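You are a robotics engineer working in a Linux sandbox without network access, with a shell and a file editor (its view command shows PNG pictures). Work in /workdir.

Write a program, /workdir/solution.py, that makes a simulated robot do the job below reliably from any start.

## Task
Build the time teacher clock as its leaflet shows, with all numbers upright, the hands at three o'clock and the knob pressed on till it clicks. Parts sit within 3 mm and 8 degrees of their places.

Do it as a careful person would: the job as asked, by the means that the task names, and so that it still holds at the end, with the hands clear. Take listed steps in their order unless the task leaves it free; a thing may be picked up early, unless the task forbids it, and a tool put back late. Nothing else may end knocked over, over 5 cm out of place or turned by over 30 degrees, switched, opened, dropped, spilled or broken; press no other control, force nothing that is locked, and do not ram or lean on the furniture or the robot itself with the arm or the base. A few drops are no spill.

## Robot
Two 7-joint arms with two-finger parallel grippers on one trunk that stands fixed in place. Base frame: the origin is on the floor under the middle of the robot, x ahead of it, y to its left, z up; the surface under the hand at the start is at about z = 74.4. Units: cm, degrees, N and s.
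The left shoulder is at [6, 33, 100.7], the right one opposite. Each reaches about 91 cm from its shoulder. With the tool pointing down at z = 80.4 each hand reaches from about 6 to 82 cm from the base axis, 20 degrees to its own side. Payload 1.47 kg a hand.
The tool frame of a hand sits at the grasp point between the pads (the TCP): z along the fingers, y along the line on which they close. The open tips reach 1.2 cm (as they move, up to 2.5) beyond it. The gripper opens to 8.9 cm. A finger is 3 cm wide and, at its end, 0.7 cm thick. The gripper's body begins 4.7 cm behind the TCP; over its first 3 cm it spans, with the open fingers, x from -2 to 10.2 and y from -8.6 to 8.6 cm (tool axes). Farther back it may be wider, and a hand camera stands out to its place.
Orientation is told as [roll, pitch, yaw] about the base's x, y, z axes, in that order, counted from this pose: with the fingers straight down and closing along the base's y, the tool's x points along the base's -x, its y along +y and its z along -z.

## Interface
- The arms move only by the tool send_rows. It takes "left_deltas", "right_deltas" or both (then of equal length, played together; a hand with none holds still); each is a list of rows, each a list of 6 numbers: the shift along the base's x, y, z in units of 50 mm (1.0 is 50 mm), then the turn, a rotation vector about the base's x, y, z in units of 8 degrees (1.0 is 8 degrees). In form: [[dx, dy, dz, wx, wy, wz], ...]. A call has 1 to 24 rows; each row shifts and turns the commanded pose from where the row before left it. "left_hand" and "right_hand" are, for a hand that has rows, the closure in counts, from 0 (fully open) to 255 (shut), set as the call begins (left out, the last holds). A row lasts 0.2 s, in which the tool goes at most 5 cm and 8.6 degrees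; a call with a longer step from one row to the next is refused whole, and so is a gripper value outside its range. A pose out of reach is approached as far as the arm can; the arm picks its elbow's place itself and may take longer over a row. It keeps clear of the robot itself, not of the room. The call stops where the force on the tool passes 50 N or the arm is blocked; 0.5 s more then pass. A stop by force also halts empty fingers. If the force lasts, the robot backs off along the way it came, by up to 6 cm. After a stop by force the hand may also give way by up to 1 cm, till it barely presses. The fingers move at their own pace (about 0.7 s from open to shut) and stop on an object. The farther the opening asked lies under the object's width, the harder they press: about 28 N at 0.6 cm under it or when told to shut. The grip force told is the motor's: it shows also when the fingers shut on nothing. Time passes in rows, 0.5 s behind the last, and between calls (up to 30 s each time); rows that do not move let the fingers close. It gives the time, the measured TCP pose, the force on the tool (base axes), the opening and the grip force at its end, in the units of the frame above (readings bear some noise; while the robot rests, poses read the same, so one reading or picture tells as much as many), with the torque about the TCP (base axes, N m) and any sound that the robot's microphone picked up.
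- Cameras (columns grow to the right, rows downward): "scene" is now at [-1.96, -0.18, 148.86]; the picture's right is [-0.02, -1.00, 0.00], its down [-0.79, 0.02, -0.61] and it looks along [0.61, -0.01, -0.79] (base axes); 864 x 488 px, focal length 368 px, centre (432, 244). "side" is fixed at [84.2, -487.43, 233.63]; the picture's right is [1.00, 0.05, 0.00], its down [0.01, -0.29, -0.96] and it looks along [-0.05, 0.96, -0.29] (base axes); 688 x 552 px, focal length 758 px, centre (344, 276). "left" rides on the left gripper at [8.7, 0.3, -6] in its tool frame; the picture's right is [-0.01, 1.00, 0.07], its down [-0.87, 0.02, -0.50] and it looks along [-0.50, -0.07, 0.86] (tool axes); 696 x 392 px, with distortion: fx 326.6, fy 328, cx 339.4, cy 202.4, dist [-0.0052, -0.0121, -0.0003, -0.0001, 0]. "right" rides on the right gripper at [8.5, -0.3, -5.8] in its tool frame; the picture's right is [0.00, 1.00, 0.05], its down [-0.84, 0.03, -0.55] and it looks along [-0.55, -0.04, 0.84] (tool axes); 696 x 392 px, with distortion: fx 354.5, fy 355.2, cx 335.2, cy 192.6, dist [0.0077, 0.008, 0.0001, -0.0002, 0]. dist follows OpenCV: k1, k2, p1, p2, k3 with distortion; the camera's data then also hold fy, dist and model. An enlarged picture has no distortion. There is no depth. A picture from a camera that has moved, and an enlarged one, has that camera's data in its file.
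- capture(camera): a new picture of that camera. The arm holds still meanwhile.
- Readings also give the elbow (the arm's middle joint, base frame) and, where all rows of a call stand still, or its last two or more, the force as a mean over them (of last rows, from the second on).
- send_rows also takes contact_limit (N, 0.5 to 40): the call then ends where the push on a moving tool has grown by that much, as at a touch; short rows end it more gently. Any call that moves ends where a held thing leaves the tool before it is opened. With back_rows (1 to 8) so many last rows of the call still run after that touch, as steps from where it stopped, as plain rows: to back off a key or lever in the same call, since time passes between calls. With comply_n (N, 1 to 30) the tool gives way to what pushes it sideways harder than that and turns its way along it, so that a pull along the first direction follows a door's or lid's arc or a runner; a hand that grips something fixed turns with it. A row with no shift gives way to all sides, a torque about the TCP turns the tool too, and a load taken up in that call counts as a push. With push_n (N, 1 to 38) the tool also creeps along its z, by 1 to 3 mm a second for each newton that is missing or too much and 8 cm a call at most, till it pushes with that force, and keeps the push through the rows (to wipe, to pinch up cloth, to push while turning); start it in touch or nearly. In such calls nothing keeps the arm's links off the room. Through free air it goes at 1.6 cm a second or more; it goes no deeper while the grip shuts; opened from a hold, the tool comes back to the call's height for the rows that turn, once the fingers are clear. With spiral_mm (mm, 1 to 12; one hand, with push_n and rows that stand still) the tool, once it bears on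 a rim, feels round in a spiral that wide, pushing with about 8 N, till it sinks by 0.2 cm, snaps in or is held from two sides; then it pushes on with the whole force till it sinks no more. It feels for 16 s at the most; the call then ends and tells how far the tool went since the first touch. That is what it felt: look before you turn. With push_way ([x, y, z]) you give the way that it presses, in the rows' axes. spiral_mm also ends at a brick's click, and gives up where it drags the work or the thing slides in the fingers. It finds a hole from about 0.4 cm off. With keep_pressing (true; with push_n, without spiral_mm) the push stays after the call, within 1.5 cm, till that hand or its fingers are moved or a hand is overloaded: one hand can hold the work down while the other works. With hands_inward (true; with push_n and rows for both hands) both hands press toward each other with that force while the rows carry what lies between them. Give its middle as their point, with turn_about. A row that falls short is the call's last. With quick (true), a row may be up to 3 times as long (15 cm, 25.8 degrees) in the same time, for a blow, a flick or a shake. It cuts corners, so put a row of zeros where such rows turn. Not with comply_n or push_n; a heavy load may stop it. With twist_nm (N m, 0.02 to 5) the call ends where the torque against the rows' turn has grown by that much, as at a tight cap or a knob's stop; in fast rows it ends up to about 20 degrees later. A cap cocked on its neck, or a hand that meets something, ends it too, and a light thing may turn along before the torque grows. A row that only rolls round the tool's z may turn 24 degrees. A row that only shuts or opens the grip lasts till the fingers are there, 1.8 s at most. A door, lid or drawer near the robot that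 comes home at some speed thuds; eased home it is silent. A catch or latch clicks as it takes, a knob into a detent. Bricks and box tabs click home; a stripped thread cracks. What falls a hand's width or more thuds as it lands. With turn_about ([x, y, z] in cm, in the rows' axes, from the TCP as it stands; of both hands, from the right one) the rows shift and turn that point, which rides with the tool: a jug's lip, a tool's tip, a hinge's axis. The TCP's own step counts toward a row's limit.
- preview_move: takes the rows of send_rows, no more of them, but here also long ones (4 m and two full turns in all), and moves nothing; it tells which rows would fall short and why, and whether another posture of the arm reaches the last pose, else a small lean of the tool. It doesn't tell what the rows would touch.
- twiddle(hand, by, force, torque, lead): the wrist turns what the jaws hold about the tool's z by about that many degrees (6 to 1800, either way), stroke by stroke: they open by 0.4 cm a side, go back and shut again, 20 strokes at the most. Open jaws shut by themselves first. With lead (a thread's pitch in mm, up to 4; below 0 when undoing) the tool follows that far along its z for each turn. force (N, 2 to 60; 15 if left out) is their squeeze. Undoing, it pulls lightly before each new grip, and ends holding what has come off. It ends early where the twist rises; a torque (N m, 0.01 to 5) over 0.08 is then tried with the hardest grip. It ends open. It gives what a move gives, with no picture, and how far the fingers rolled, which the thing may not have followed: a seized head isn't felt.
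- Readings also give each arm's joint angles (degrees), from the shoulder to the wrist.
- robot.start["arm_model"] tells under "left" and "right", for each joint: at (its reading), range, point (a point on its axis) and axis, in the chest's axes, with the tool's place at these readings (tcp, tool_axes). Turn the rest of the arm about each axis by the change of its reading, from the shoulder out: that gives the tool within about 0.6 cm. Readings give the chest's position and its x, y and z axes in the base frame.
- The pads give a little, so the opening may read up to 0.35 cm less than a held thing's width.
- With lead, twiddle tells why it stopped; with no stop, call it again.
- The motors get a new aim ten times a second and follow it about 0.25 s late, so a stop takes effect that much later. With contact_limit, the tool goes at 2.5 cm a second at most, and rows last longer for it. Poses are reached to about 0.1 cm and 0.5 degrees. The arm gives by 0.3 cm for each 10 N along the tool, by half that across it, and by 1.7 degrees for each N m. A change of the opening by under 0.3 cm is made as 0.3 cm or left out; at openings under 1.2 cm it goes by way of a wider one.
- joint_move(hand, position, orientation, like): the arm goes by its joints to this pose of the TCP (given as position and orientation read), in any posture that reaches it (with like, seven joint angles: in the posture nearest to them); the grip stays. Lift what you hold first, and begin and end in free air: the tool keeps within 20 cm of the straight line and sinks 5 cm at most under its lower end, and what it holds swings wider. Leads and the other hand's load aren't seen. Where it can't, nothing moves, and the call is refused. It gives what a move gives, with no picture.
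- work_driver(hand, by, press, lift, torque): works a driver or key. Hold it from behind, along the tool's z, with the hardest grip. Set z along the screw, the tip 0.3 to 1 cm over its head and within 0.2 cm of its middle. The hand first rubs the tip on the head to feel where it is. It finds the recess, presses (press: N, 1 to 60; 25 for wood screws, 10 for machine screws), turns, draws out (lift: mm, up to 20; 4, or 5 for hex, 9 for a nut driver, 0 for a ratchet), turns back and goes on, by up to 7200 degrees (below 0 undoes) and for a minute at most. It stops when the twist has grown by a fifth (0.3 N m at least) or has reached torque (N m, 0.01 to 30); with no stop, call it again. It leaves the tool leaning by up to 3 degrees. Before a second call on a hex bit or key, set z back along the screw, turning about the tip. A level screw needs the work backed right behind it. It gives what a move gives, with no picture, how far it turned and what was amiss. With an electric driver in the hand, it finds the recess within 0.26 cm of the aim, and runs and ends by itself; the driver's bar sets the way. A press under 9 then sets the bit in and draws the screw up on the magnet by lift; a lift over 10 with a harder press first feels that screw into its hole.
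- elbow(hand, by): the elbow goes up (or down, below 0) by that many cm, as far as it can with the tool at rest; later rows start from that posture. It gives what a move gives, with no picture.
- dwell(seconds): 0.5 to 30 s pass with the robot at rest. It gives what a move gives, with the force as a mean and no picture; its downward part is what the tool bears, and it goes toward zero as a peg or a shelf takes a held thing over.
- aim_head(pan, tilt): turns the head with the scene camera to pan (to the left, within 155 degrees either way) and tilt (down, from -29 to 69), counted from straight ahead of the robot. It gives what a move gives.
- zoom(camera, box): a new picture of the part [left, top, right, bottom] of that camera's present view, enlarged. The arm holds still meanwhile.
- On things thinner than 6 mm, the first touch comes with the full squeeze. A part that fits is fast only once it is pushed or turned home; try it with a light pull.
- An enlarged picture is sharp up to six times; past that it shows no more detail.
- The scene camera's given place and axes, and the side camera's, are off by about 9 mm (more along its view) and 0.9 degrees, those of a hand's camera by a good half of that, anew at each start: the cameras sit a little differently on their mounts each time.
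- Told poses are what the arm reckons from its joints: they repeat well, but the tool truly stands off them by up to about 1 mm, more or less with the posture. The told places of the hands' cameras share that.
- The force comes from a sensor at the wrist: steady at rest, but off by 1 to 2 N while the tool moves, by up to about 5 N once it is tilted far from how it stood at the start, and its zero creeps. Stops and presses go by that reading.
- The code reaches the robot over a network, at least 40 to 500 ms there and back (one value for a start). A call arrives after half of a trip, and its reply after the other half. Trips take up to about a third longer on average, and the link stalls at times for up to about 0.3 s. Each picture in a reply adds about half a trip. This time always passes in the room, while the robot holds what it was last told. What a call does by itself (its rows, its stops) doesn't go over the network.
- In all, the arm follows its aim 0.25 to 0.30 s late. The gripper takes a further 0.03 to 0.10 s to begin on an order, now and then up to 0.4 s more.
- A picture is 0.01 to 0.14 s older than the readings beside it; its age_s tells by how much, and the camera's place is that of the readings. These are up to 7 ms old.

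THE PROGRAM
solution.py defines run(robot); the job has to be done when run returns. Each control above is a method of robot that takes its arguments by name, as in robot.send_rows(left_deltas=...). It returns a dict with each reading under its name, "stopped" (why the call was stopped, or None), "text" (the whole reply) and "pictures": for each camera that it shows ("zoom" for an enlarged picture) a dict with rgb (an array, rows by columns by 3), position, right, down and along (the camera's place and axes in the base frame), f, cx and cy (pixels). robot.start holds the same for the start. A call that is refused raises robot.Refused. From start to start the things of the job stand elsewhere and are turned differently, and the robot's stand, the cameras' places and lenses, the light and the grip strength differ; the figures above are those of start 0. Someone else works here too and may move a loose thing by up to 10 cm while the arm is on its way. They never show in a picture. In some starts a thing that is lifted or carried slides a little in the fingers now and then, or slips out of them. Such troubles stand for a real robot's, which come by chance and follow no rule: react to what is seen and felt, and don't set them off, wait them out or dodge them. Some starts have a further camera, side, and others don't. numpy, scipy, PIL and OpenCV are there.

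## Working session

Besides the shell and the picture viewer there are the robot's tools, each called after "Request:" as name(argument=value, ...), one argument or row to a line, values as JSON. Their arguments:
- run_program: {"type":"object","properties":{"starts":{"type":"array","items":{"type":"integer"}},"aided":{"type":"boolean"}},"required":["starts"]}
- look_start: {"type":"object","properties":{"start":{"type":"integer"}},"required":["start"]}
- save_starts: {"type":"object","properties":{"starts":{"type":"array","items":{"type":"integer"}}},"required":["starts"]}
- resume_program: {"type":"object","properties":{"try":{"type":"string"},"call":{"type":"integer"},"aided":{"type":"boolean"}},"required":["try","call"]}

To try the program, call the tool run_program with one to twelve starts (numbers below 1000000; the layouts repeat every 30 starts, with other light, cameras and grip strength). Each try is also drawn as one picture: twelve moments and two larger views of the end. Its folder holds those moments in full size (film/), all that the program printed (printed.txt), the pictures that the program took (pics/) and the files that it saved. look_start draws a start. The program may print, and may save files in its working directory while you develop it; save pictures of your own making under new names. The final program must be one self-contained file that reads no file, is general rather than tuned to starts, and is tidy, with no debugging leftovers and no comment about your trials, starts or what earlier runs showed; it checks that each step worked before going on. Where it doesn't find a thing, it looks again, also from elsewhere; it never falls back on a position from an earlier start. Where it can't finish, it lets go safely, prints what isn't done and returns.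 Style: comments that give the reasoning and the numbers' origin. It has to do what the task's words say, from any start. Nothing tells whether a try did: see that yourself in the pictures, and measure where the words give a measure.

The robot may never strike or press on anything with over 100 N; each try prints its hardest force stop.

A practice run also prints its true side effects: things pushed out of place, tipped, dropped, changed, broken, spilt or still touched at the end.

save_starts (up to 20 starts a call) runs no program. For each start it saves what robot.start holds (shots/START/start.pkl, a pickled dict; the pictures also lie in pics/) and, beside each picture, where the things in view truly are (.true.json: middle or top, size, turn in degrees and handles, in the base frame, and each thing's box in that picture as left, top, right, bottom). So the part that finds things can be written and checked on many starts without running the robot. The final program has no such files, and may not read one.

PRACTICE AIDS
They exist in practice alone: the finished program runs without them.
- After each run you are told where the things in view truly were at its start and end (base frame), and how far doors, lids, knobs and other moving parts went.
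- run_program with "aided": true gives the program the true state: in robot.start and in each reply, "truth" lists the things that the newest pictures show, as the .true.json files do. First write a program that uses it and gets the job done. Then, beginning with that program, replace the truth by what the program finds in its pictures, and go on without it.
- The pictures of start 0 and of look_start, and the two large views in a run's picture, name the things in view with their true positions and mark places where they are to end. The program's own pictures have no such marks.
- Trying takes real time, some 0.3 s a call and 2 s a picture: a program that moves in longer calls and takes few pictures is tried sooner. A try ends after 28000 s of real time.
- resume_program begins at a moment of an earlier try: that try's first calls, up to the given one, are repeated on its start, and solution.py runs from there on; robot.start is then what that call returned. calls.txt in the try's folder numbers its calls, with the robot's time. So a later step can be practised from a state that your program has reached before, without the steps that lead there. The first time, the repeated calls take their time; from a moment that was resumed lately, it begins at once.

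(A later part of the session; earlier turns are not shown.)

```bash
cd /workdir && cat src/70_job.py | head -420
```

```text
# --------------------------------------------------------------------------
# The job
# --------------------------------------------------------------------------

class Builder:
    """Looks, handles the parts and goes through the leaflet's steps."""

    def __init__(self, robot):
        self.link = Link(robot)
        self.head = Head(self.link)
        self.arms = [Arm(self.link, side) for side in ("left", "right")]
        self.table = None
        self.last_trouble = np.zeros(3)     # where a hand was when its work broke off

    # ---- Looking ----

    def first_look(self, attempt):
        """Finds the face and the room, and brings all three cameras to agree on them."""
        if "head pan, tilt" in self.link.readings and attempt < 4:
            self.link.call("aim_head", pan=(0, -8, 8)[attempt % 3], tilt=(50, 54)[attempt % 2])
        else:       # a scene camera that is not on the head stands too far off to be of use
            self.head = Periscope(self.arms[1])
        self.settle_head()
        faces = []
        for arm in self.arms:
            self.calibrate(arm)
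            self.park(arm)
            faces.append(self.table.face)
        level = np.mean([face[2, 3] for face in faces])
        for arm, face in zip(self.arms, faces):
            arm.rise += face[2, 3] - level
        self.settle_head(raised(face, level - face[2, 3]))

    def settle_head(self, face=None):
        """Corrects the head camera's place so that it sees the face at this pose, or else level."""
        self.head.mount = np.eye(4)
        wide = self.head.glance()
        middle = wooden_disc(wide, 74.4 + FACE_THICKNESS)    # the top's height, give or take 1 cm
        close = self.head.study(wide, middle + AROUND_FACE)
        rough = face_by_pockets(close, pose(middle), ALL_TURNS, {}, 2.5)
        ticks = face_by_ticks(close, rough, UNCALIBRATED)
        if ticks is None:
            raise Trouble("the clock face's ticks are not in sight")
        face = levelled(ticks.pose) if face is None else face
        trace(" head", len(ticks.points), change(face, ticks.pose).round(2))  #DBG
        self.head.gains *= white_balance(wide, ticks.pose)
        camera = face @ inverse(ticks.pose) @ wide.camera
        self.head.mount = inverse(wide.camera) @ camera
        self.table = Table(Room(wide.seen_from(camera), face), face)
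        cv2.imwrite("wide.png", wide.rgb[..., ::-1].clip(0, 255).astype(np.uint8))  #DBG

    def viewpoints(self, arm, point, away, count, all_round=False):
        """Poses from which the hand camera sees a point from `away` cm.

        They differ as much as can be in how the hand is turned, or else in the camera's place.
        """
        outward, choice = bearing(point - arm.shoulder), []
        for roll, lean in itertools.product(range(-150, 151, 30), (-5, 15, 35, 55)):
            turned = tool_pose((0, 0, 0), outward + roll, lean)
            aim = apply(turned @ arm.lens.camera, (0, 0, away))
            # The point is seen off the picture's middle, which tells a turn from a shift.
            for offset in (3 * heading(outward + 2 * roll + 6 * lean), -5 * heading(outward)):
                tool = pose(point + offset - aim) @ turned
                if (arm.strain(tool) < 0.7 and self.table.room_to_spare(arm, tool) > 3.5
                        and (lean < 50 or norm(point - arm.shoulder) > 76)):
                    choice.append(tool)
                    break

        def unlike(a, b):
            if all_round:
                return norm(apply(a - b, arm.lens.eye))
            return norm([wrap(facing_of(a) - facing_of(b)), 3 * (lean_of(a) - lean_of(b))])

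        chosen = choice[:1]
        while len(chosen) < min(count, len(choice)):
            chosen.append(max(choice, key=lambda tool: min(unlike(tool, T) for T in chosen)))
        return sorted(chosen, key=lambda T: abs(arm.roll(T) - arm.roll(arm.tool)))

    def calibrate(self, arm):
        """Finds how the camera sits on the hand from very different views of the ticks."""
        shots, face = [], self.table.face
        for tool in self.viewpoints(arm, face[:3, 3], 24, 6):
            self.travel(arm, tool)
            view = arm.look()
            for height in (0, 0.8, -0.8, 1.6, -1.6, 2.4, -2.4):
                rough = face_by_pockets(view, raised(face, height), np.arange(-4.5, 5, 1.5), {}, 4)
                ticks = face_by_ticks(view, rough, UNCALIBRATED)
                if ticks is not None and len(ticks.points) > 30:
                    break
            trace(" cal", round(arm.roll(tool)), round(lean_of(tool)), height, ticks and len(ticks.points))  #DBG
            if ticks is not None:
                shots.append((view, ticks))
                face = levelled(ticks.pose)
        if len(shots) < 4:
            raise Trouble(f"the {arm.side} camera does not make out the face")

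        def misfit(x):
            mount, T = pose(x[:3], x[3:6]), face @ pose(x[6:9], (0, 0, x[9]))
            errors = [view.seen_from(view.camera @ mount).project(apply(T, ticks.points))
                      - ticks.pixels for view, ticks in shots]
            return np.r_[np.vstack(errors).ravel(), 2 * x[:6]]

        fit = least_squares(misfit, np.zeros(10))
        trace(" calibrated", arm.side, fit.x.round(3), fit.fun.std().round(2))  #DBG
        if fit.fun.std() > 1.5:     # pixels; about 0.3 unless the face was moved meanwhile
            raise Trouble("the views of the face disagree")
        arm.mount = arm.mount @ pose(fit.x[:3], fit.x[3:6])
        arm.gains *= np.median([white_balance(view, ticks.pose) for view, ticks in shots], axis=0)
        self.table.face = face @ pose(fit.x[6:9], (0, 0, fit.x[9]))
        trace(" face", self.table.face[:3, 3].round(3), round(yaw_of(self.table.face), 2))  #DBG

    def follow_face(self, view):
        """Brings the face's pose up to date; False if it has gone far from where it was."""
        table = self.table
        ticks = face_by_ticks(view, table.face, CALIBRATED)
        if ticks is None:   # the ticks repeat every 30 degrees, so they only follow small turns
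            rough = face_by_pockets(view, table.face, np.arange(-9, 10, 1.5), table.fitted, 2)
            ticks = face_by_ticks(view, rough, CALIBRATED)
        if ticks is not None:
            trace("  face", len(ticks.points), change(table.face, ticks.pose).round(2)[[0, 1, 2, 5]])  #DBG
            table.face = levelled(ticks.pose)
        return ticks is not None

    def study_face(self):
        """Finds the face with the scene camera, wherever it is now, and returns the close view."""
        table, wide = self.table, self.head.glance()
        view = self.head.study(wide, table.face[:3, 3] + AROUND_FACE)
        if not self.follow_face(view):
            middle = wooden_disc(wide, table.face[2, 3])
            view = self.head.study(wide, middle + AROUND_FACE)
            table.face = face_by_pockets(view, pose(middle), ALL_TURNS, table.fitted, 3)
            if not self.follow_face(view):
                raise Trouble("the clock face's ticks are not in sight")
            # Blocks hide their pockets, but their numerals tell the hours apart even better.
            choice = [table.face @ spin(30 * hour) for hour in range(12)]
            table.face = max(choice, key=lambda T: sum(
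                match([view], part.visible, T @ part.home).score for part in table.fitted))
        return view

    def note(self, part, T, tolerance=0.25):
        """Books a part that was seen at T as fitted or as loose."""
        table = self.table
        table.forget(part)
        off = inverse(table.face @ part.home) @ T
        # Shift, height, tilt and turn. The pin centres what is on it, and what misses the pin
        # lies 1.6 cm off. Till the knob is pressed it stands high, and a blade may droop.
        limits = {"block": (tolerance, tolerance, 6, 6), "hand": (0.5, 0.5, 15, 181),
                  "knob": (0.4, 1.0, 10, 181)}[part.kind]
        seated = (np.abs([norm(off[:2, 3]), off[2, 3], tilt_of(off), yaw_of(off)]) < limits).all()
        if seated:
            table.fitted[part] = part.home @ spin(yaw_of(off) * (part.kind == "hand"))
        else:
            table.loose[part] = levelled(T) if tilt_of(T) < 6 else T

    def confirm(self, part, views, tolerance=0.25):
        """Whether these views show the part in its seat; if so, it is booked as fitted."""
        table, home = self.table, self.table.face @ part.home
        if part.kind == "hand":     # from behind, the knob hides the blade
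            clear = [view for view in views if unit(apply(inverse(home), view.eye))[1] > -0.4]
            views = clear or views
        slack = LYING if len(views) == 1 else PINNED if part.kind == "hand" else TUMBLED

        def turned(by):
            return match(views, part.visible, home @ spin(by), slack, facing=yaw_of(home) + by)

        seen = turned(0)
        if part.kind == "hand" and seen.score < SURE:
            seen = max(map(turned, range(0, 360, 8)))
        trace("  confirm", part.name, round(seen.score, 2), change(home, seen.pose).round(2)[[0, 1, 5]])  #DBG
        keep("home", part, views[-1], seen.pose)  #DBG
        table.forget(part)
        if seen.score > 0.5:
            self.note(part, seen.pose, tolerance)
        table.loose.pop(part, None)
        return part in table.fitted

    def examine(self, part, point, radius, guess=None):
        """Looks from all sides for a part that may lie in any way; True if it is found."""
        table = self.table
        table.forget(part)
        arm, tools = max(((arm, self.viewpoints(arm, point, 21, 4, True)) for arm in self.arms),
                         key=lambda way: 100 * len(way[1]) - norm(point - way[0].shoulder))
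        if not tools:
            return False
        views = []
        for tool in tools:
            self.travel(arm, tool)
            arm.jaws(6)
            views.append(arm.look())
            keep("exam", part, views[-1], pose(point))  #DBG
        if any(self.follow_face(view) for view in views) and self.confirm(part, views):
            return True
        best = Sighting(None, 0.0) if guess is None else right_way_up(views, part, guess)
        ground, heights = np.r_[point[:2], table.room.z], np.arange(0.5, CARRY_HEIGHT, 0.3)
        spots = patches(views, part, ground, radius, heights, table.unclaimed(part))
        for middle in sorted(spots, key=lambda spot: norm(spot - point) > 2.5)[:4]:
            seen = any_way_up(views, part, middle)
            if not table.taken(part, seen.pose):
                best = max(best, seen)
            if best.score > SURE:
                break
        trace("  examine", part.name, point.round(1), round(best.score, 2), best.pose is not None and (best.pose[:3, 3].round(2), round(tilt_of(best.pose)), round(yaw_of(best.pose))))  #DBG
        if best.score < 0.25:
            return False
        middle = apply(best.pose, part.middle)
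        if guess is None and norm(middle - point) > 2.5:    # it was at the rim of these views
            return self.examine(part, middle, 3, best.pose)
        if best.score > (0.35 if part.kind == "block" and tilt_of(best.pose) > 60 else 0.5):
            self.note(part, best.pose)
            keep("found", part, views[-1], best.pose)  #DBG
        return part in table.places()

    def hunt(self, part, view):
        """Searches for a part that does not stand upright in the open."""
        table, room = self.table, self.table.room
        # The height that is tried lies between the table and the face: it may be on either.
        marks = patches([view], part, room.middle, TABLE_RADIUS, [2], table.unclaimed(part))
        marks.sort(key=lambda middle: -any_way_up([view], part, middle).score)
        sweep = [spot for spot in level_grid((52, 0, room.z + 1), 54, 18).reshape(-1, 3)
                 if room.margin(spot) > 0]
        sweep.sort(key=lambda spot: norm(spot - self.last_trouble))
        any(self.examine(part, point, radius) for point, radius in
            [(mark, 3) for mark in marks[:2]] + [(spot, 11) for spot in sweep])

    def check_face(self):
        """Finds the face anew, and looks whether the fitted parts are still in their seats."""
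        table = self.table
        view, seats = self.study_face(), dict(table.fitted)
        doubted = [part for part in PARTS if part in seats and not self.confirm(part, [view], 0.35)]
        for part in doubted[::-1]:  # it may only be hidden, as a hand is behind the knob
            self.recheck(part, seats[part])

    def recheck(self, part, seat):
        """Looks from all sides at a part that was last seen in this seat."""
        table = self.table
        self.examine(part, apply(table.face @ part.home, part.middle), 4)
        # Nothing comes off the pin past a part above it, or once the knob has clicked.
        capped = self.clicked() or set(PARTS[PARTS.index(part):]) & set(table.fitted)
        if part.kind != "block" and part not in table.fitted and capped:
            self.note(part, table.face @ seat)

    def survey(self):
        """Finds every part that is not fitted anew."""
        table, room = self.table, self.table.room
        before, table.loose = table.loose, {}
        # Strong paints go first and are then ruled out for the others; the plain knob goes last.
        wanted = sorted((part for part in PARTS if part not in table.fitted),
                        key=lambda part: (part is KNOB, -norm(tint(part.paint))))
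        if not wanted:
            return
        self.clear_away()
        view = self.head.study(self.head.glance(), at_height(room.top, room.z))
        for part in wanted:
            seen = find(view, part, room.middle, TABLE_RADIUS, table.unclaimed(part, True))
            trace(" survey", part.name, seen.pose[:3, 3].round(1), round(yaw_of(seen.pose)), round(seen.score, 2))  #DBG
            foot = view.on_level(view.project(seen.pose[:3, 3]), table.face[2, 3])
            if seen.score > SURE and norm(foot - table.face[:3, 3]) > FACE_RADIUS:
                table.loose[part] = levelled(seen.pose)
        for part in wanted:
            # A hand or the knob that has moved may have turned over, which only shows close by.
            if part.kind != "block" and part in table.loose and part in before:
                shift = norm(before[part][:3, 3] - table.loose[part][:3, 3])
                if shift > 0.8 or tilt_of(before[part]) > 1:
                    self.examine(part, apply(table.loose[part], part.middle), 3)
            if part not in table.places():
                self.hunt(part, view)

    def look_for(self, part, arm):
        """Brings a loose part's pose up to date from the hand that hovers over it."""
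        expected, view = self.table.loose[part], arm.look()
        seen, upright = match([view], part, expected), tilt_of(expected) < 1
        unclaimed = self.table.unclaimed(part)
        for radius in (3, 13):                  # someone may have moved it by 10 cm
            if upright and seen.score < 0.8:
                seen = max(seen, find(view, part, expected[:3, 3], radius, unclaimed))
        if upright:
            seen = right_way_round(view, part, seen)
        trace("  look", round(seen.score, 2), change(expected, seen.pose).round(2)[[0, 1, 5]])  #DBG
        keep("pick", part, view, seen.pose)  #DBG
        unmoved = (apart(expected, seen.pose) < (0.6, 12)).all()    # two sightings back each other
        if seen.score < (0.2 if not upright else 0.45 if unmoved else SURE):
            raise Trouble(f"the {part.name} is not where it was")
        if upright and part.kind == "hand" and step_shade([view], seen.pose) < 0.06:
            self.table.loose[part] = seen.pose @ pose((0, 0, HUB_HEIGHT), (0, 180, 0))
            raise Trouble(f"the {part.name} lies upside down")
        if upright and part is KNOB:            # it is round
            seen.pose[:3, :3] = expected[:3, :3]
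        self.table.loose[part] = seen.pose
        return seen.pose

    def in_jaws(self, hold, held, view):
        """The held part's pose in the tool's frame, as this view shows it."""
        tool, part = hold.arm.tool, hold.part
        # The jaws centre a part and square a block up; only a hand can turn, on its round hub.
        # One view can hardly tell a sinking from a shift or a pitch. Weight only makes a part
        # sink, so the other two are only believed where they fit much better.
        turn, facing = 5 if part.kind == "hand" else 0.1, facing_of(tool)
        seen = max(match([view], part, raised(tool @ held, -sunk),
                         (0.01, 0.02, 0.3, 0.1, 0.1, turn), facing=facing) for sunk in (0, 0.4))
        pitched = match([view], part, seen.pose, (0.15, 0.02, 0.15, 0.1, 3, turn), facing=facing)
        if pitched.score > seen.score + 0.2:
            seen = pitched
        lv = spin(-facing_of(tool))  #DBG
        trace("  jaws", round(seen.score, 2), change(lv @ tool @ held, lv @ seen.pose).round(2))  #DBG
        keep("jaws", hold.part, view, seen.pose, tool=tool, held=held)  #DBG
        if max(seen, pitched).score < 0.22:     # the jaws' shade and the picture's rim cost much
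            raise Trouble(f"the {part.name} has shifted in the jaws")
        return inverse(tool) @ seen.pose

    def look_at_face(self, arm, near, load):
        """Goes where the camera sees many ticks, close to the pose `near`; returns the view."""
        table, rated = self.table, []
        ticks = apply(table.face, at_height(regular(60, TICK_CIRCLE - 0.4), 0))
        least = min(2, table.room_to_spare(arm, near, load))
        for shift in level_grid(0, 9, 3).reshape(-1, 3):
            tool = pose(shift) @ near
            if arm.strain(tool) < np.inf and table.room_to_spare(arm, tool, load) >= least:
                rated.append((arm.sees(tool, ticks, load).sum(), norm(shift), tool))
        # Some 24 ticks give the pose well. The second try goes for as many as can be had.
        for enough in (24, 60) if rated else ():
            self.travel(arm, max(rated, key=lambda way: min(way[0], enough) - way[1])[2], load)
            view = arm.look()
            trace("  lookout", change(near, arm.tool)[:2].round(), arm.sees(arm.tool, ticks, load).sum())  #DBG
            if self.follow_face(view):
                return view
        raise Trouble("the face is not where it was")

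    # ---- Moving about ----

    def park(self, arm):
        if not arm.parked:
            if self.table is None:
                arm.jump(arm.rest)
            else:
                self.travel(arm, arm.rest)
            arm.parked = True

    def travel(self, arm, goal, load=NO_LOAD):
        """Takes a hand that is already above the parts to another such pose."""
        if goal is not arm.rest:
            for other in self.arms:
                if other is not arm:
                    self.park(other)
        path = self.table.route(arm, arm.joints, goal, load)
        if path is None:
            raise Trouble(f"the {arm.side} arm has no free way")
        arm.parked = False
        if len(load):
            return arm.glide(path)
        for tool in path:
            arm.jump(tool)

    def clear_away(self):
        """Sets down whatever is held, and takes both arms out of the work and out of the view."""
        for arm in self.arms:
            if not arm.parked and self.table is not None:
                self.last_trouble, ground = arm.tool[:3, 3], self.table.room.z
                if arm.grips():
                    if not arm.pushed:
                        down = raised(arm.aim, ground + 2 - arm.aim[2, 3])
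                        arm.approach(down, 0.2, contact_limit=4)
                    arm.jaws(arm.gap + RELEASE_PLAY)
                arm.lift_to(ground + CARRY_HEIGHT + 3)
            self.park(arm)

    # ---- Handling the parts ----

    def pick(self, hold):
        """Lifts the part and returns its pose in the tool's frame; None if it has been moved."""
        table, arm, part = self.table, hold.arm, hold.part
        expected = table.loose[part]
        arm.jaws(hold.width + PICK_PLAY)
        self.travel(arm, table.above(hold, expected))
        T = self.look_for(part, arm)
        shift, turn = apart(expected, T)
        if shift > 1 or turn > 15 or table.effort(hold, T, PICK_PLAY) == np.inf:
            return None
        tool = T @ hold.grip
        arm.move(raised(tool, 3.5))
        if part.kind == "hand" and hold.exact:  # a hub is so low that the ground is found by touch
            arm.move(raised(tool, 0.5), contact_limit=5)
            arm.approach(raised(tool, -1), 0.1, contact_limit=3)
            trace("  touch", round(arm.tool[2, 3] - tool[2, 3], 2))  #DBG
            arm.move(raised(arm.aim, 0.25))
        else:
            arm.move(tool, contact_limit=5)
        arm.jaws(hold.width - 0.8)              # 0.6 cm under its width gives the full force
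        if not hold.exact and arm.gap < hold.width - 0.3:
            arm.jaws(hold.width - 1.8)          # it has turned a narrower side to the jaws
        trace("  grip", arm.gap, round(hold.width, 2), arm.reading("finger_force"))  #DBG
        if not hold.firm():
            arm.jaws(max(arm.gap + RELEASE_PLAY, hold.width + PICK_PLAY))
            arm.lift_to(table.above(hold, T)[2, 3])
            self.look_for(part, arm)
            return None
        held = pose(apply(inverse(arm.tool), tool[:3, 3]) * (1, 0, 1)) @ inverse(hold.grip)
        arm.lift_to(table.carried(tool, apply(held, part.corners))[2, 3])
        return held

    def set_down(self, hold, held, spot):
        """Lowers the held part onto a spot till it touches, and lets go."""
        table, arm, tool = self.table, hold.arm, spot @ inverse(held)
        load = apply(held, hold.part.corners)
        self.travel(arm, table.carried(tool, load), load)
        arm.move(raised(tool, 1), contact_limit=5)
        arm.approach(raised(tool, -0.8), 0.1, contact_limit=3)
        arm.jaws(hold.width + (RELEASE_PLAY if hold.exact else PICK_PLAY))
        arm.lift_to(table.above(hold, spot)[2, 3])
        table.loose[hold.part] = spot
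        if not hold.exact:
            self.examine(hold.part, np.r_[apply(spot, hold.part.middle)[:2], table.room.z + 1], 8)

    def feel_in(self, hold, tool, entry):
        """Lowers the held part from over its seat's entry; returns how far it has gone in."""
        arm = hold.arm
        arm.move(raised(tool, entry + 0.5), contact_limit=6)
        idle = arm.reading("force")[2]
        arm.approach(raised(tool, -0.3), 0.12, contact_limit=6)
        trace("  sunk", change(tool, arm.tool).round(2), idle)  #DBG
        # What catches on the chamfer slips in when rubbed round. The push is light, since a part
```

```bash
cd /workdir && sed -n 421,611p src/70_job.py; cat src/90_main.py
```

```text
        # creeps up the pads from about 8 N on.
        for radius in (0.12, 0.28):
            if arm.tool[2, 3] - tool[2, 3] > 0.2 + radius and hold.firm():
                arm.press(idle + 5, [(0, 0, 0), *at_height(regular(8, radius), 0), (0, 0, 0)])
                trace("  rubbed", change(tool, arm.tool).round(2), arm.reading("force"))  #DBG
        if not hold.firm():
            raise Trouble(f"the {hold.part.name} has slipped")
        return tool[2, 3] + entry - arm.tool[2, 3]

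    def insert(self, hold, held, seat):
        """Puts the held part into its pocket or onto the pin, lets go and checks it."""
        table, arm, part = self.table, hold.arm, hold.part
        entry = (0 if part.kind == "block" else PIN_HEIGHT) - seat[2, 3]
        for _ in range(3):
            above = table.above(hold, table.face @ seat)
            view = self.look_at_face(arm, above, apply(held, part.corners))
            held = self.in_jaws(hold, held, view)
            tool = table.face @ seat @ inverse(held)
            if norm(change(arm.aim, tool)[:2]) > 0.4:
                arm.move(raised(tool, above[2, 3] - tool[2, 3]))
            depth = self.feel_in(hold, tool, entry)
            if depth > (0.25 if part.kind == "block" else 0.5):     # past the chamfers
                break
            arm.lift_to(above[2, 3])
        else:
            raise Trouble(f"the {part.name} does not go in")
        arm.jaws(hold.width + RELEASE_PLAY)
        arm.lift_to(above[2, 3] + 1)
        view = arm.look()
        self.follow_face(view)
        # A part that was let go above its seat may have cocked, which one view can miss.
        if depth < entry - 0.3 or not self.confirm(part, [view]):
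            self.examine(part, apply(table.face @ part.home, part.middle), 6)

    def fit(self, part):
        """Brings a part home, by way of other places if need be."""
        table = self.table
        if part not in table.loose:
            raise Lost(f"the {part.name} is nowhere to be seen")
        for _ in range(8):
            if part not in table.loose:
                break
            if part.kind == "hand" and abs(table.loose[part][2, 0]) > 0.95 and self.topple(part):
                continue
            move = table.plan(part, self.arms)
            hold = move.hold
            trace("  plan", hold.arm.side, "lean", round(lean_of(table.loose[hold.part] @ hold.grip)), "cost", round(move.cost, 2), "" if move.spot is None else move.spot[:2, 3].round(), "" if hold.exact else ("RESCUE", hold.part.name, round(tilt_of(move.spot))))  #DBG
            held = self.pick(hold)
            try:
                if held is not None and move.seat is None:
                    self.set_down(hold, held, move.spot)
                elif held is not None:
                    self.insert(hold, held, move.seat)
            except SETBACKS:
                if hold.arm.grips():    # the place that it came from is known to be free
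                    hold.arm.lift_to(table.above(hold, table.loose[hold.part])[2, 3])
                    self.set_down(hold, held, table.loose[hold.part])
                raise
        if part not in table.fitted:
            raise Trouble(f"the {part.name} has not come to its place")

    def guide(self, holds, way, play):
        """Leads a part through these poses between jaws with this much play, if there is room."""
        table, opening = self.table, max(play, PICK_PLAY)
        move = min(Move(hold.cost + max(table.effort(hold, T, opening) for T in way), hold)
                   for hold in holds)
        if move.cost == np.inf:
            return False
        hold, arm = move.hold, move.hold.arm
        arm.jaws(hold.width + opening)
        self.travel(arm, table.above(hold, way[0]))
        arm.move(way[0] @ hold.grip, contact_limit=5)
        arm.jaws(hold.width + play)
        for T in way[1:]:
            if arm.approach(T @ hold.grip, 0.4, contact_limit=8)["stopped"]:
                break
        arm.jaws(hold.width + opening)
        arm.lift_to(table.above(hold, way[-1])[2, 3] + 4)
        return True

    def topple(self, part):
        """Pushes a hand that stands on its edge over onto its underside, at the hub's top."""
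        T = self.table.loose[part]
        top, way = apply(T, part.middle) + (0, 0, HUB_RADIUS - 0.5), bearing(-T[:, 2])
        holds = [Hold(arm, part, HUB_HEIGHT, inverse(T) @ pinching(top, way + side, lean, 4),
                      abs(lean) / 25) for arm in self.arms for side in (90, -90) for lean in LEANS]
        pushed = self.guide(holds, [pose(by * heading(way)) @ T for by in (0, 1.6, 3.2)], 3)
        if pushed:
            self.examine(part, top + 1.7 * heading(way) - (0, 0, HUB_RADIUS), 6)
        return pushed

    def set_hand(self, part):
        """Swings a hand that sits turned on the pin to its hour."""
        # The fingertips go right down to the face, since the long blade droops that far till the
        # knob is on. They go 1.5 degrees past the hour, for the play at the jaws and the pin.
        low, turn = self.table.face @ spin(yaw_of(part.home)), self.table.error(part)
        angles = np.linspace(turn, -1.5 * np.sign(turn), 3 + int(abs(turn) / 9))
        arc = [low @ spin(angle) for angle in angles]
        if not self.guide(holds_of(part, self.arms, [part.by_the_blade]), arc, 0.1):
            raise Trouble(f"the fingers cannot swing the {part.name}")

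    def set_hands(self):
        """Sees to it that the hands on the pin are well within the 8 degrees allowed."""
        table = self.table

        def astray(part):           # where the fingers have failed to better it, less has to do
            return part in table.fitted and abs(table.error(part)) > (7 if table.shake else 4)

        for part in HANDS * 4:      # one may drag the other along
            if astray(part):        # seen from one side only, a droop looks like a turn
                self.recheck(part, table.fitted[part])
            if astray(part):
                trace("  SWING", part.name)  #DBG
                self.set_hand(part)
                self.clear_away()
                self.check_face()
        if any(map(astray, HANDS)):
            raise Trouble("the hands do not stay at three o'clock")

    def clicked(self):
        return "snap" in self.link.sounds or "click" in self.link.sounds

    def press_knob(self):
        """Presses the knob with the shut fingertips, harder and harder till it clicks."""
        table = self.table
        top = apply(table.face @ KNOB.home, (0, 0, KNOB_HEIGHT))
        ways = [(arm, pinching(top, facing, lean, 0)) for arm in self.arms
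                for facing in range(0, 360, 30) for lean in (0, 5, 10, 20)]
        arm, tool = min(ways, key=lambda way: (
            way[0].strain(raised(way[1], 3)) + lean_of(way[1]) / 5 + 0.3 * way[0].parked
            + max(0, 3 - table.room_to_spare(*way)) + norm(change(way[0].tool, way[1])) / 900))
        self.travel(arm, raised(tool, 3))
        arm.jaws(0)
        if not arm.approach(raised(tool, -0.6), 0.15, contact_limit=4)["stopped"]:
            raise Trouble("the knob is not on the pin")
        trace("  knob", change(tool, arm.tool).round(2))  #DBG
        # A push fit takes 5 to 35 N. The arm springs sideways as it pushes; giving way keeps that
        # load off the pin.
        for force in (12, 20, 28, 34, 38, 38):
            if not self.clicked():
                arm.press(force, np.zeros((5, 3)), comply_n=4)
                trace("  press", force, change(tool, arm.tool).round(2), arm.reading("force"), self.link.sounds)  #DBG
        arm.lift_to(tool[2, 3] + 4)
        if not self.clicked():
            raise Trouble("the knob has not clicked")

    # ---- The leaflet's steps ----

    def next_step(self):
        """Does the first thing that is not done; False if there is none."""
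        self.set_hands()
        missing = [part for part in PARTS if part not in self.table.fitted]
        if missing:
            trace(missing[0].name)  #DBG
            if missing[0] is KNOB and KNOB in self.table.loose:
                self.link.sounds = ""
            self.fit(missing[0])
        elif not self.clicked():
            self.press_knob()
        else:
            return False
        return True

    def build(self):
        """Works until a fresh look finds nothing left to do. After a trouble it looks anew."""
        setbacks, calibrated = collections.Counter(), False
        while True:
            try:
                self.clear_away()
                if not calibrated:
                    self.first_look(sum(setbacks.values()))
                    calibrated = True
                self.check_face()
                self.survey()
                if not self.next_step():
                    return self.clear_away()
                self.table.shake = 0.0
                while self.next_step():
                    pass
                trouble = Trouble("the parts do not stay in their places")
            except SETBACKS as caught:
                trouble = caught
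                trace("TROUBLE", trouble, "" if isinstance(trouble, Trouble) else traceback.format_exc())  #DBG
            stage = len(self.table.fitted) if calibrated else -1
            setbacks[stage] += 3 if isinstance(trouble, Lost) else 1    # a search is thorough
            if setbacks[stage] > 6:
                raise trouble
            if calibrated:
                self.table.shake = 0.7 * (setbacks[stage] - 1)


def run(robot):
    builder = Builder(robot)
    try:
        builder.build()
        print("The clock is built: all parts are seen in their places and the knob has clicked.")
    except SETBACKS as trouble:
        fitted = builder.table.fitted if builder.table else {}
        left = [part.name for part in PARTS if part not in fitted]
        print(f"Not finished: {trouble}. Not in place: {', '.join(left) or 'nothing'}. "
              f"The knob has {'' if builder.clicked() else 'not '}clicked.")
        try:
            builder.clear_away()
        except SETBACKS as hindrance:
            print(f"The arms are not clear: {hindrance}.")
```

```bash
cd /workdir && cp -r src src_v8 && grep -v "dwell\|zoom\| survey" runs/034_start58/trace.txt | sed -n '/^number 9/,/^number 10/p' | cut -c1-260; ls runs/034_start58 runs/034_start58/film; cat src/40_face.py | sed -n '/^class Room/,$p'
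```

```text
number 9 block
TROUBLE the fingers cannot get at the number 9 block 
      # 281 join r 0 {} t 389.1 [35.95, -31.06, 121.66] [0.2, 0.1, -40.0] q [   4  -26    0  100    0  106 -136] el [ -2 -34 129] F [-0.2, 0.0, 0.2] gap 3.64 0.1 
      # 282 capture scene
  face 58 [ 0.02 -0.    0.02  0.  ]
  confirm number 1 block 0.82 [-0.08  0.02 -0.74]
  confirm number 2 block 0.75 [-0.02  0.05  0.36]
  confirm number 3 block 0.88 [-0.09  0.07  1.49]
  confirm number 4 block 0.73 [ 0.03 -0.   -0.22]
  confirm number 5 block 0.76 [-0.03  0.03  0.92]
  confirm number 6 block 0.78 [ 0.02 -0.06  1.72]
  confirm number 7 block 0.67 [-0.04 -0.01 -0.71]
  confirm number 8 block 0.79 [-0.    0.02 -0.32]
      # 284 capture scene
number 9 block
TROUBLE the fingers cannot get at the number 9 block 
      # 297 capture scene
  face 58 [-0.02  0.    0.02  0.  ]
  confirm number 1 block 0.82 [-0.09  0.02 -0.7 ]
  confirm number 2 block 0.75 [-0.02  0.05  0.28]
  confirm number 3 block 0.88 [-0.09  0.07  1.26]
  confirm number 4 block 0.73 [ 0.03 -0.    0.03]
  confirm number 5 block 0.75 [-0.03  0.03  0.91]
  confirm number 6 block 0.78 [ 0.02 -0.05  1.39]
  confirm number 7 block 0.7 [-0.04 -0.01 -0.92]
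  confirm number 8 block 0.79 [-0.    0.02  0.02]
      # 299 capture scene
number 9 block
TROUBLE the fingers cannot get at the number 9 block 
      # 312 capture scene
  face 58 [-0.01 -0.    0.01 -0.  ]
  confirm number 1 block 0.82 [-0.09  0.02 -0.68]
  confirm number 2 block 0.76 [-0.03  0.06  0.27]
  confirm number 3 block 0.88 [-0.09  0.07  1.2 ]
  confirm number 4 block 0.74 [ 0.03  0.   -0.09]
  confirm number 5 block 0.77 [-0.03  0.03  1.25]
  confirm number 6 block 0.79 [ 0.02 -0.05  1.64]
  confirm number 7 block 0.68 [-0.05 -0.01 -1.11]
  confirm number 8 block 0.79 [-0.    0.01 -0.09]
      # 314 capture scene
number 9 block
  plan right lean 37 cost 8.05 [ 55. -12.] 
      # 327 send r 1 {'right_hand': 132} t 417.5 [35.99, -31.03, 121.66] [0.1, 0.1, -40.1] q [   4  -26    0  100    0  106 -136] el [ -2 -34 129] F [-0.3, 0.1, 0.0] gap 4.25 0.1 
      # 328 join r 0 {} t 420.5 [87.75, -26.49, 83.61] [-0.1, 37.0, -164.9] q [  3  61   1  61  16  23 -24] el [ 34 -31 110] F [1.6, -0.8, 1.9] gap 4.25 0.0 
  look 0.81 [ 0.15 -0.14 -1.32]
      # 331 send r 1 {} t 422.5 [87.98, -26.62, 81.19] [0.0, 37.5, -166.3] q [  4  64   0  60  16  20 -23] el [ 35 -31 109] F [1.7, -0.2, 3.9] gap 4.25 0.0 
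TROUBLE the right arm was at the end of its reach 
      # 332 send r 1 {} t 423.5 [87.82, -26.64, 82.13] [0.0, 37.0, -166.3] q [  4  62   0  60  16  22 -22] el [ 34 -31 110] F [1.5, -0.9, 2.1] gap 4.25 0.0 
      # 333 join r 0 {} t 426.5 [35.97, -30.99, 121.73] [0.2, 0.1, -40.2] q [   6  -26   -1  100    0  106 -135] el [ -2 -34 129] F [-0.4, -0.7, 0.1] gap 4.25 0.2 
      # 334 capture scene
  face 58 [0. 0. 0. 0.]
  confirm number 1 block 0.82 [-0.09  0.02 -0.67]
  confirm number 2 block 0.75 [-0.03  0.05  0.33]
  confirm number 3 block 0.86 [-0.09  0.08  1.01]
  confirm number 4 block 0.74 [ 0.03  0.   -0.02]
  confirm number 5 block 0.77 [-0.03  0.04  0.85]
  confirm number 6 block 0.79 [ 0.02 -0.05  1.48]
  confirm number 7 block 0.68 [-0.04 -0.   -0.76]
  confirm number 8 block 0.78 [-0.01  0.01 -0.34]
      # 336 capture scene
number 9 block
  plan right lean 37 cost 8.45 [ 55. -12.] 
      # 349 send r 1 {'right_hand': 132} t 432.4 [36.03, -30.97, 121.75] [0.2, 0.2, -40.3] q [   6  -26   -1  100    0  106 -135] el [ -2 -34 129] F [-0.2, -0.9, 0.0] gap 4.25 0.1 
      # 350 join r 0 {} t 435.3 [87.7, -26.47, 83.57] [0.1, 36.8, -164.4] q [  4  61   0  60  18  24 -26] el [ 34 -31 110] F [1.6, -0.4, 1.8] gap 4.25 0.0 
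  look 0.85 [ 0.16 -0.16 -1.1 ]
      # 353 send r 1 {} t 437.5 [87.79, -26.62, 82.59] [-0.1, 37.1, -165.0] q [  4  62   0  60  18  22 -26] el [ 34 -31 110] F [1.6, -0.7, 2.0] gap 4.25 0.1 ['stops so far: 1, the hardest at 50 N', 'stopped in row 1 (right hand): the force on the tool passed i
TROUBLE the right arm was stopped in row 1 (right hand): the force on the tool passed its limit at 50 N (the readings are from after the stop); the commanded pose is now the measured one 
      # 354 join r 0 {} t 440.4 [35.93, -31.03, 121.73] [0.0, 0.0, -40.2] q [   5  -26   -1  100    0  106 -136] el [ -2 -34 129] F [-0.4, -0.3, 0.0] gap 4.25 0.1 ['stops so far: 1, the hardest at 50 N']
      # 355 capture scene
  face 58 [-0.    0.01  0.   -0.  ]
  confirm number 1 block 0.83 [-0.09  0.02 -0.65]
  confirm number 2 block 0.74 [-0.03  0.05  0.39]
  confirm number 3 block 0.86 [-0.09  0.08  0.88]
  confirm number 4 block 0.73 [ 0.03  0.   -0.12]
  confirm number 5 block 0.76 [-0.03  0.04  0.79]
  confirm number 6 block 0.78 [ 0.02 -0.06  1.69]
  confirm number 7 block 0.68 [-0.04 -0.   -0.84]
  confirm number 8 block 0.79 [-0.    0.01 -0.25]
      # 357 capture scene
number 9 block
  plan right lean 30 cost 9.19 [ 61. -30.] 
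      # 370 send r 1 {'right_hand': 132} t 449.0 [35.98, -31.03, 121.71] [-0.1, 0.1, -40.2] q [   5  -26   -1  100    0  106 -136] el [ -2 -34 129] F [-0.5, -0.2, 0.0] gap 4.25 0.1 ['stops so far: 1, the hardest at 50 N']
      # 371 join r 0 {} t 452.3 [87.84, -26.48, 83.6] [0.0, 30.2, -164.7] q [  3  66   0  48   9  37 -18] el [ 35 -31 108] F [1.4, -0.3, 2.1] gap 4.25 0.1 ['stops so far: 1, the hardest at 50 N']
  look 0.79 [ 0.15 -0.11  1.01]
      # 374 send r 1 {} t 455.1 [87.98, -26.62, 80.67] [-0.1, 29.8, -164.2] q [  3  70   1  45   9  36 -19] el [ 35 -31 106] F [1.6, -0.1, 2.3] gap 4.25 0.1 ['stops so far: 1, the hardest at 50 N']
      # 375 send r 1 {'contact_limit': 5} t 457.1 [87.97, -26.62, 77.26] [-0.1, 29.8, -164.2] q [  3  74   1  43   9  34 -19] el [ 36 -31 104] F [1.3, -0.1, 1.8] gap 4.25 0.1 ['stops so far: 1, the hardest at 50 N']
      # 376 send r 1 {'right_hand': 183} t 458.7 [87.96, -26.63, 77.24] [-0.1, 29.8, -164.2] q [  3  74   1  43   9  34 -19] el [ 36 -31 104] F [1.4, -0.5, 2.0] gap 3.28 27.2 ['stops so far: 1, the hardest at 50 N']
  grip 3.28 3.3 27.2
      # 377 send r 2 {} t 459.7 [87.97, -26.6, 80.43] [0.0, 29.7, -164.2] q [  3  70   1  45   9  36 -19] el [ 35 -31 106] F [1.4, -0.5, 1.5] gap 3.28 27.3 ['stops so far: 1, the hardest at 50 N']
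      # 378 send r 8 {} t 461.9 [79.14, -26.01, 80.71] [-1.1, 17.9, 165.1] q [ 16  53 -14  72   8  39  18] el [ 32 -27 114] F [0.9, 0.3, 1.3] gap 3.28 26.8 ['stops so far: 1, the hardest at 50 N']
      # 379 join r 0 {} t 463.1 [79.16, -26.06, 80.64] [-1.4, 17.7, 164.9] q [ 7 52 -1 72 -7 39 26] el [ 32 -30 115] F [0.8, 0.4, 1.1] gap 3.28 27.4 ['stops so far: 1, the hardest at 50 N']
      # 380 send r 8 {} t 465.3 [72.24, -26.98, 80.74] [2.3, 16.7, 147.3] q [ 17  42 -11  89  -9  39  49] el [ 29 -27 119] F [0.3, 0.6, 1.0] gap 3.28 27.5 ['stops so far: 1, the hardest at 50 N']
      # 381 join r 0 {} t 466.2 [72.28, -26.89, 80.78] [2.3, 16.7, 147.3] q [ 10  41  -2  89 -18  40  54] el [ 29 -29 119] F [0.4, 0.3, 0.9] gap 3.28 26.7 ['stops so far: 1, the hardest at 50 N']
      # 382 send r 8 {} t 468.4 [64.41, -28.61, 80.66] [4.8, 20.2, 129.3] q [ 20  31 -11 106 -22  40  79] el [ 25 -27 123] F [0.5, 1.0, 0.9] gap 3.28 27.3 ['stops so far: 1, the hardest at 50 N']
      # 383 join r 0 {} t 469.5 [64.53, -28.51, 80.75] [4.7, 20.2, 129.3] q [ 10  31   0 105 -30  42  83] el [ 25 -30 123] F [0.1, 1.3, 1.2] gap 3.28 26.7 ['stops so far: 1, the hardest at 50 N']
      # 384 send r 8 {} t 471.7 [56.31, -30.72, 80.5] [2.5, 27.6, 112.5] q [ 18  20  -8 122 -39  42 110] el [ 21 -29 126] F [0.4, 1.8, 1.3] gap 3.28 27.4 ['stops so far: 1, the hardest at 50 N']
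      # 385 join r 0 {} t 472.6 [56.28, -30.69, 80.6] [2.5, 27.6, 112.0] q [ 14  20  -2 122 -41  43 112] el [ 21 -30 126] F [0.3, 1.6, 1.5] gap 3.28 26.8 ['stops so far: 1, the hardest at 50 N']
      # 386 send r 8 {} t 474.8 [59.16, -30.13, 80.41] [-0.2, 29.9, 105.1] q [ 16  26  -3 114 -41  46 118] el [ 23 -29 125] F [0.2, 1.7, 1.4] gap 3.28 27.5 ['stops so far: 1, the hardest at 50 N']
      # 387 send r 2 {} t 475.8 [60.93, -29.57, 80.4] [-0.2, 29.9, 105.1] q [ 16  28  -3 110 -40  48 117] el [ 24 -28 124] F [0.2, 2.0, 1.4] gap 3.28 27.5 ['stops so far: 1, the hardest at 50 N']
      # 388 send r 1 {'contact_limit': 5} t 477.3 [60.91, -29.53, 78.22] [-0.2, 29.9, 105.1] q [ 16  31  -4 110 -41  46 119] el [ 25 -28 123] F [0.3, 2.1, 1.6] gap 3.28 27.2 ['stops so far: 1, the hardest at 50 N']
      # 389 send r 18 {'contact_limit': 3} t 480.4 [60.93, -29.57, 77.21] [-0.2, 29.9, 105.1] q [ 16  32  -4 110 -42  45 120] el [ 25 -28 123] F [0.3, 2.2, 2.0] gap 3.28 27.7 ['stops so far: 1, the hardest at 50 N', "stopped in row 13 (right hand): the force o
      # 390 send r 1 {'right_hand': 143} t 481.7 [60.93, -29.57, 77.21] [-0.2, 29.9, 105.1] q [ 16  32  -4 110 -42  45 120] el [ 25 -28 123] F [0.3, 2.0, 1.8] gap 3.89 0.0 ['stops so far: 1, the hardest at 50 N']
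      # 391 send r 3 {} t 483.0 [60.87, -29.6, 83.6] [-0.2, 29.9, 105.1] q [ 16  25  -3 110 -38  51 114] el [ 23 -29 125] F [0.6, 2.0, 2.0] gap 3.89 0.1 ['stops so far: 1, the hardest at 50 N']
  plan right lean 30 cost 2.26  
      # 392 send r 1 {'right_hand': 132} t 484.4 [60.88, -29.56, 83.61] [-0.2, 29.9, 105.1] q [ 16  25  -3 110 -38  51 114] el [ 23 -29 125] F [0.4, 2.0, 1.8] gap 4.28 0.0 ['stops so far: 1, the hardest at 50 N']
      # 393 join r 0 {} t 486.4 [59.42, -31.7, 85.21] [18.2, 7.5, 148.6] q [  9  24   0 105 -22  59  53] el [ 23 -31 125] F [-0.1, 1.6, 0.4] gap 4.28 0.0 ['stops so far: 1, the hardest at 50 N']
      # 394 join r 0 {} t 488.4 [58.58, -31.89, 84.3] [2.4, -11.2, -167.8] q [  2  26   0 101  -5  63  -7] el [ 24 -32 125] F [-0.6, 0.3, -0.4] gap 4.28 0.1 ['stops so far: 1, the hardest at 50 N']
      # 395 join r 0 {} t 490.4 [59.02, -31.0, 85.06] [-16.3, 4.2, -122.1] q [ -4  28   1  98  12  67 -67] el [ 24 -34 124] F [-0.5, -1.0, -0.9] gap 4.28 0.1 ['stops so far: 1, the hardest at 50 N']
      # 396 join r 0 {} t 492.4 [61.14, -30.41, 83.6] [0.1, 29.8, -75.1] q [ -10   33    2   96   29   66 -127] el [ 26 -36 123] F [-0.3, -2.0, -1.3] gap 4.28 0.1 ['stops so far: 1, the hardest at 50 N']
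  look 0.94 [ 0.05  0.   -0.7 ]
      # 399 send r 1 {} t 494.6 [61.15, -30.43, 80.7] [-0.2, 30.3, -75.3] q [ -10   36    3   96   29   64 -129] el [ 27 -36 121] F [-0.1, -1.9, -1.6] gap 4.28 0.0 ['stops so far: 1, the hardest at 50 N']
      # 400 send r 1 {'contact_limit': 5} t 496.6 [61.16, -30.41, 77.19] [-0.2, 30.3, -75.3] q [ -10   39    3   96   30   60 -131] el [ 28 -37 120] F [-0.3, -1.7, -0.9] gap 4.28 0.0 ['stops so far: 1, the hardest at 50 N']
      # 401 send r 1 {'right_hand': 183} t 498.1 [61.16, -30.42, 77.21] [-0.1, 30.3, -75.3] q [ -10   39    3   96   30   60 -131] el [ 28 -37 120] F [0.0, -1.8, -1.2] gap 3.28 27.6 ['stops so far: 1, the hardest at 50 N']
  grip 3.28 3.3 27.6
      # 402 send r 2 {} t 499.1 [61.08, -30.47, 80.4] [-0.2, 30.3, -75.3] q [ -10   36    3   96   29   64 -129] el [ 27 -36 121] F [-0.4, -2.1, -1.3] gap 3.28 27.2 ['stops so far: 1, the hardest at 50 N']
      # 403 send r 8 {} t 501.4 [63.74, -23.81, 80.4] [-0.4, 29.8, -74.4] q [  -5   40    6   90   28   63 -122] el [ 29 -35 120] F [-0.6, -2.2, -1.3] gap 3.28 27.6 ['stops so far: 1, the hardest at 50 N']
      # 404 send r 8 {} t 503.6 [65.47, -16.45, 81.59] [-0.4, 29.8, -73.0] q [   2   43    6   83   28   64 -116] el [ 30 -32 119] F [-0.5, -2.2, -1.5] gap 3.28 27.9 ['stops so far: 1, the hardest at 50 N']
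      # 405 send r 8 {} t 505.8 [65.93, -8.49, 81.97] [-0.2, 29.2, -71.8] q [   8   47    8   77   27   62 -109] el [ 30 -29 117] F [-0.3, -2.1, -1.1] gap 3.28 27.9 ['stops so far: 1, the hardest at 50 N']
      # 406 join r 0 {} t 506.7 [65.97, -8.49, 81.94] [-0.2, 29.2, -71.8] q [  13   47    1   76   32   64 -111] el [ 30 -28 117] F [-0.1, -1.9, -1.7] gap 3.28 27.5 ['stops so far: 1, the hardest at 50 N']
      # 407 send r 8 {} t 508.9 [65.16, -0.22, 83.63] [0.0, 29.7, -70.6] q [  18   49    3   70   31   64 -104] el [ 30 -25 116] F [-0.1, -2.2, -1.1] gap 3.28 27.2 ['stops so far: 1, the hardest at 50 N']
      # 408 send r 8 {} t 511.2 [62.99, 8.04, 83.67] [0.0, 30.0, -69.3] q [ 24  53   5  64  29  63 -97] el [ 30 -22 114] F [-0.2, -2.2, -1.3] gap 3.28 27.6 ['stops so far: 1, the hardest at 50 N']
  lookout [ 3. -6.] 23
  face 31 [ 0.01 -0.01 -0.01 -0.05]
  jaws 0.9 [-0.    0.01 -0.03  0.    0.    0.  ]
      # 411 send r 2 {} t 513.5 [60.02, 14.01, 83.65] [0.0, 29.9, -69.3] q [ 30  54   6  63  28  60 -92] el [ 29 -19 114] F [-0.2, -2.4, -1.6] gap 3.28 27.3 ['stops so far: 1, the hardest at 50 N']
      # 412 send r 1 {'contact_limit': 6} t 515.6 [59.97, 14.06, 79.82] [-0.1, 30.0, -69.3] q [ 31  58   4  63  31  57 -94] el [ 29 -19 112] F [-0.3, -2.2, -1.1] gap 3.28 27.7 ['stops so far: 1, the hardest at 50 N']
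      # 413 send r 14 {'contact_limit': 6} t 519.0 [60.06, 14.1, 78.46] [0.0, 30.1, -69.2] q [ 31  59   5  62  31  56 -95] el [ 30 -18 111] F [-0.8, -2.4, 1.7] gap 3.28 27.6 ['stops so far: 1, the hardest at 50 N']
  sunk [0.07 0.07 0.   0.09 0.04 0.05] -1.1
      # 414 send r 1 {'right_hand': 143} t 520.0 [60.05, 13.99, 78.23] [0.0, 30.1, -69.2] q [ 30  59   5  63  31  56 -95] el [ 30 -18 111] F [-0.5, -2.0, -1.6] gap 3.89 0.1 ['stops so far: 1, the hardest at 50 N']
      # 415 send r 3 {} t 521.4 [60.0, 14.04, 84.74] [0.0, 30.1, -69.2] q [ 30  53   5  62  30  61 -92] el [ 29 -19 114] F [-0.5, -1.9, -1.1] gap 3.89 0.0 ['stops so far: 1, the hardest at 50 N']
  confirm number 9 block 0.66 [ 0.03  0.04 -1.59]
number 10 block
runs/034_start58:
calls.txt
film
film.png
kept.pkl
pics
printed.txt
solution.py
trace.txt
wide.png

runs/034_start58/film:
00_0s.png
01_49s.png
02_79s.png
03_131s.png
04_189s.png
05_295s.png
06_389s.png
07_427s.png
08_465s.png
09_580s.png
10_678s.png
11_815s.png
class Room:
    """The table top, the wall along its left edge and the leaflet that leans behind it."""

    def __init__(self, view, face):
        self.z = face[2, 3] - FACE_THICKNESS
        self.top = self.table_top(view, face)
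        self.middle = np.r_[self.top.mean(0), self.z]
        # The wall is taken to rise from the longest side of the top that faces left.
        lengths = norm(np.roll(self.top, -1, 0) - self.top, axis=1)
        outward = side_normals(self.top)
        left = np.argmax(lengths * (outward[:, 1] > 0.85))
        wall = pose((*self.top[left], self.z), (0, 0, bearing(outward[left])))
        self.wall = planes_of(apply(wall, box((0, -200, -70), (20, 200, 150))))
        # The sheet is thin, and its brace stands more than 6 cm in from its sides.
        sheet = self.leaflet_corners(view)
        inset = sheet + 6 * unit(sheet[::-1] - sheet)
        self.sheet, self.brace, self.leaflet = (
            planes_of(np.vstack([front, front + (depth, 0, 0)]))
            for front, depth in ((sheet, 1.5), (inset, 30), (sheet, 30)))

    def table_top(self, view, face):
        """The outline of the patch that has the colour found around the face."""
        rgb = blur(view.rgb, 1)
        ring = face[:3, 3] + at_height(regular(90, FACE_RADIUS + 5), 0)
        table = np.median(sample(rgb, view.project(ring)[None])[0], axis=0)
        gain = rgb.sum(2) / table.sum()
        alike = (norm(tint(rgb) - tint(table), axis=2) < 0.035) & (gain > 0.55) & (gain < 1.4)
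        mask = cv2.morphologyEx(alike.astype(np.uint8), cv2.MORPH_CLOSE, disc(2))   # plank seams
        mask = cv2.morphologyEx(mask, cv2.MORPH_OPEN, np.ones((3, 3), np.uint8))
        regions = cv2.findContours(mask, cv2.RETR_EXTERNAL, cv2.CHAIN_APPROX_SIMPLE)[0]
        edge = view.on_level(max(regions, key=cv2.contourArea)[:, 0], self.z)[:, :2]
        return edge[ConvexHull(edge).vertices]

    def leaflet_corners(self, view):
        """The place at which the sheet's white margin stands out most from what is around."""
        pale = blur(view.rgb.min(2), 0.7)
        sheet = mirrored((LEAFLET_WIDTH / 2, 0), (LEAFLET_WIDTH / 2, LEAFLET_HEIGHT))
        shares = np.linspace(0.05, 0.95, 10)[:, None, None]
        rim = sheet + shares * (np.roll(sheet, -1, 0) - sheet)
        inner, outer = (at_height((rim + by * side_normals(sheet)).reshape(-1, 2), 0)
                        for by in (-0.5, 0.5))
        feet, best = level_grid((85, 0, self.z), 30, 0.5).reshape(-1, 1, 3), (-np.inf, None)
        for turn in range(-15, 16):
            T = spin(turn - 90) @ pose(turn=(90 - LEAFLET_LEAN, 0, 0))
            paper, beyond = (sample(pale, view.project(feet + apply(T, ring)))
                             for ring in (inner, outer))
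            scores = np.clip(paper - beyond, -40, 40).mean(1)
            if scores.max() > best[0]:
                best = (scores.max(), feet[scores.argmax()] + apply(T, at_height(sheet, 0)))
        return best[1]

    def clearance(self, points):
        """How far points stay from the leaflet and the wall, whose place is 2 cm less certain."""
        return np.min([distance(self.sheet, points), distance(self.brace, points),
                       distance(self.wall, points) - 2], axis=0)

    def margin(self, points):
        """How far points lie inside the table's edge and in front of the leaflet."""
        outward = side_normals(self.top)
        inside = ((self.top * outward).sum(1) - points[..., :2] @ outward.T).min(-1)
        return np.minimum(inside, distance(self.leaflet, points))
```

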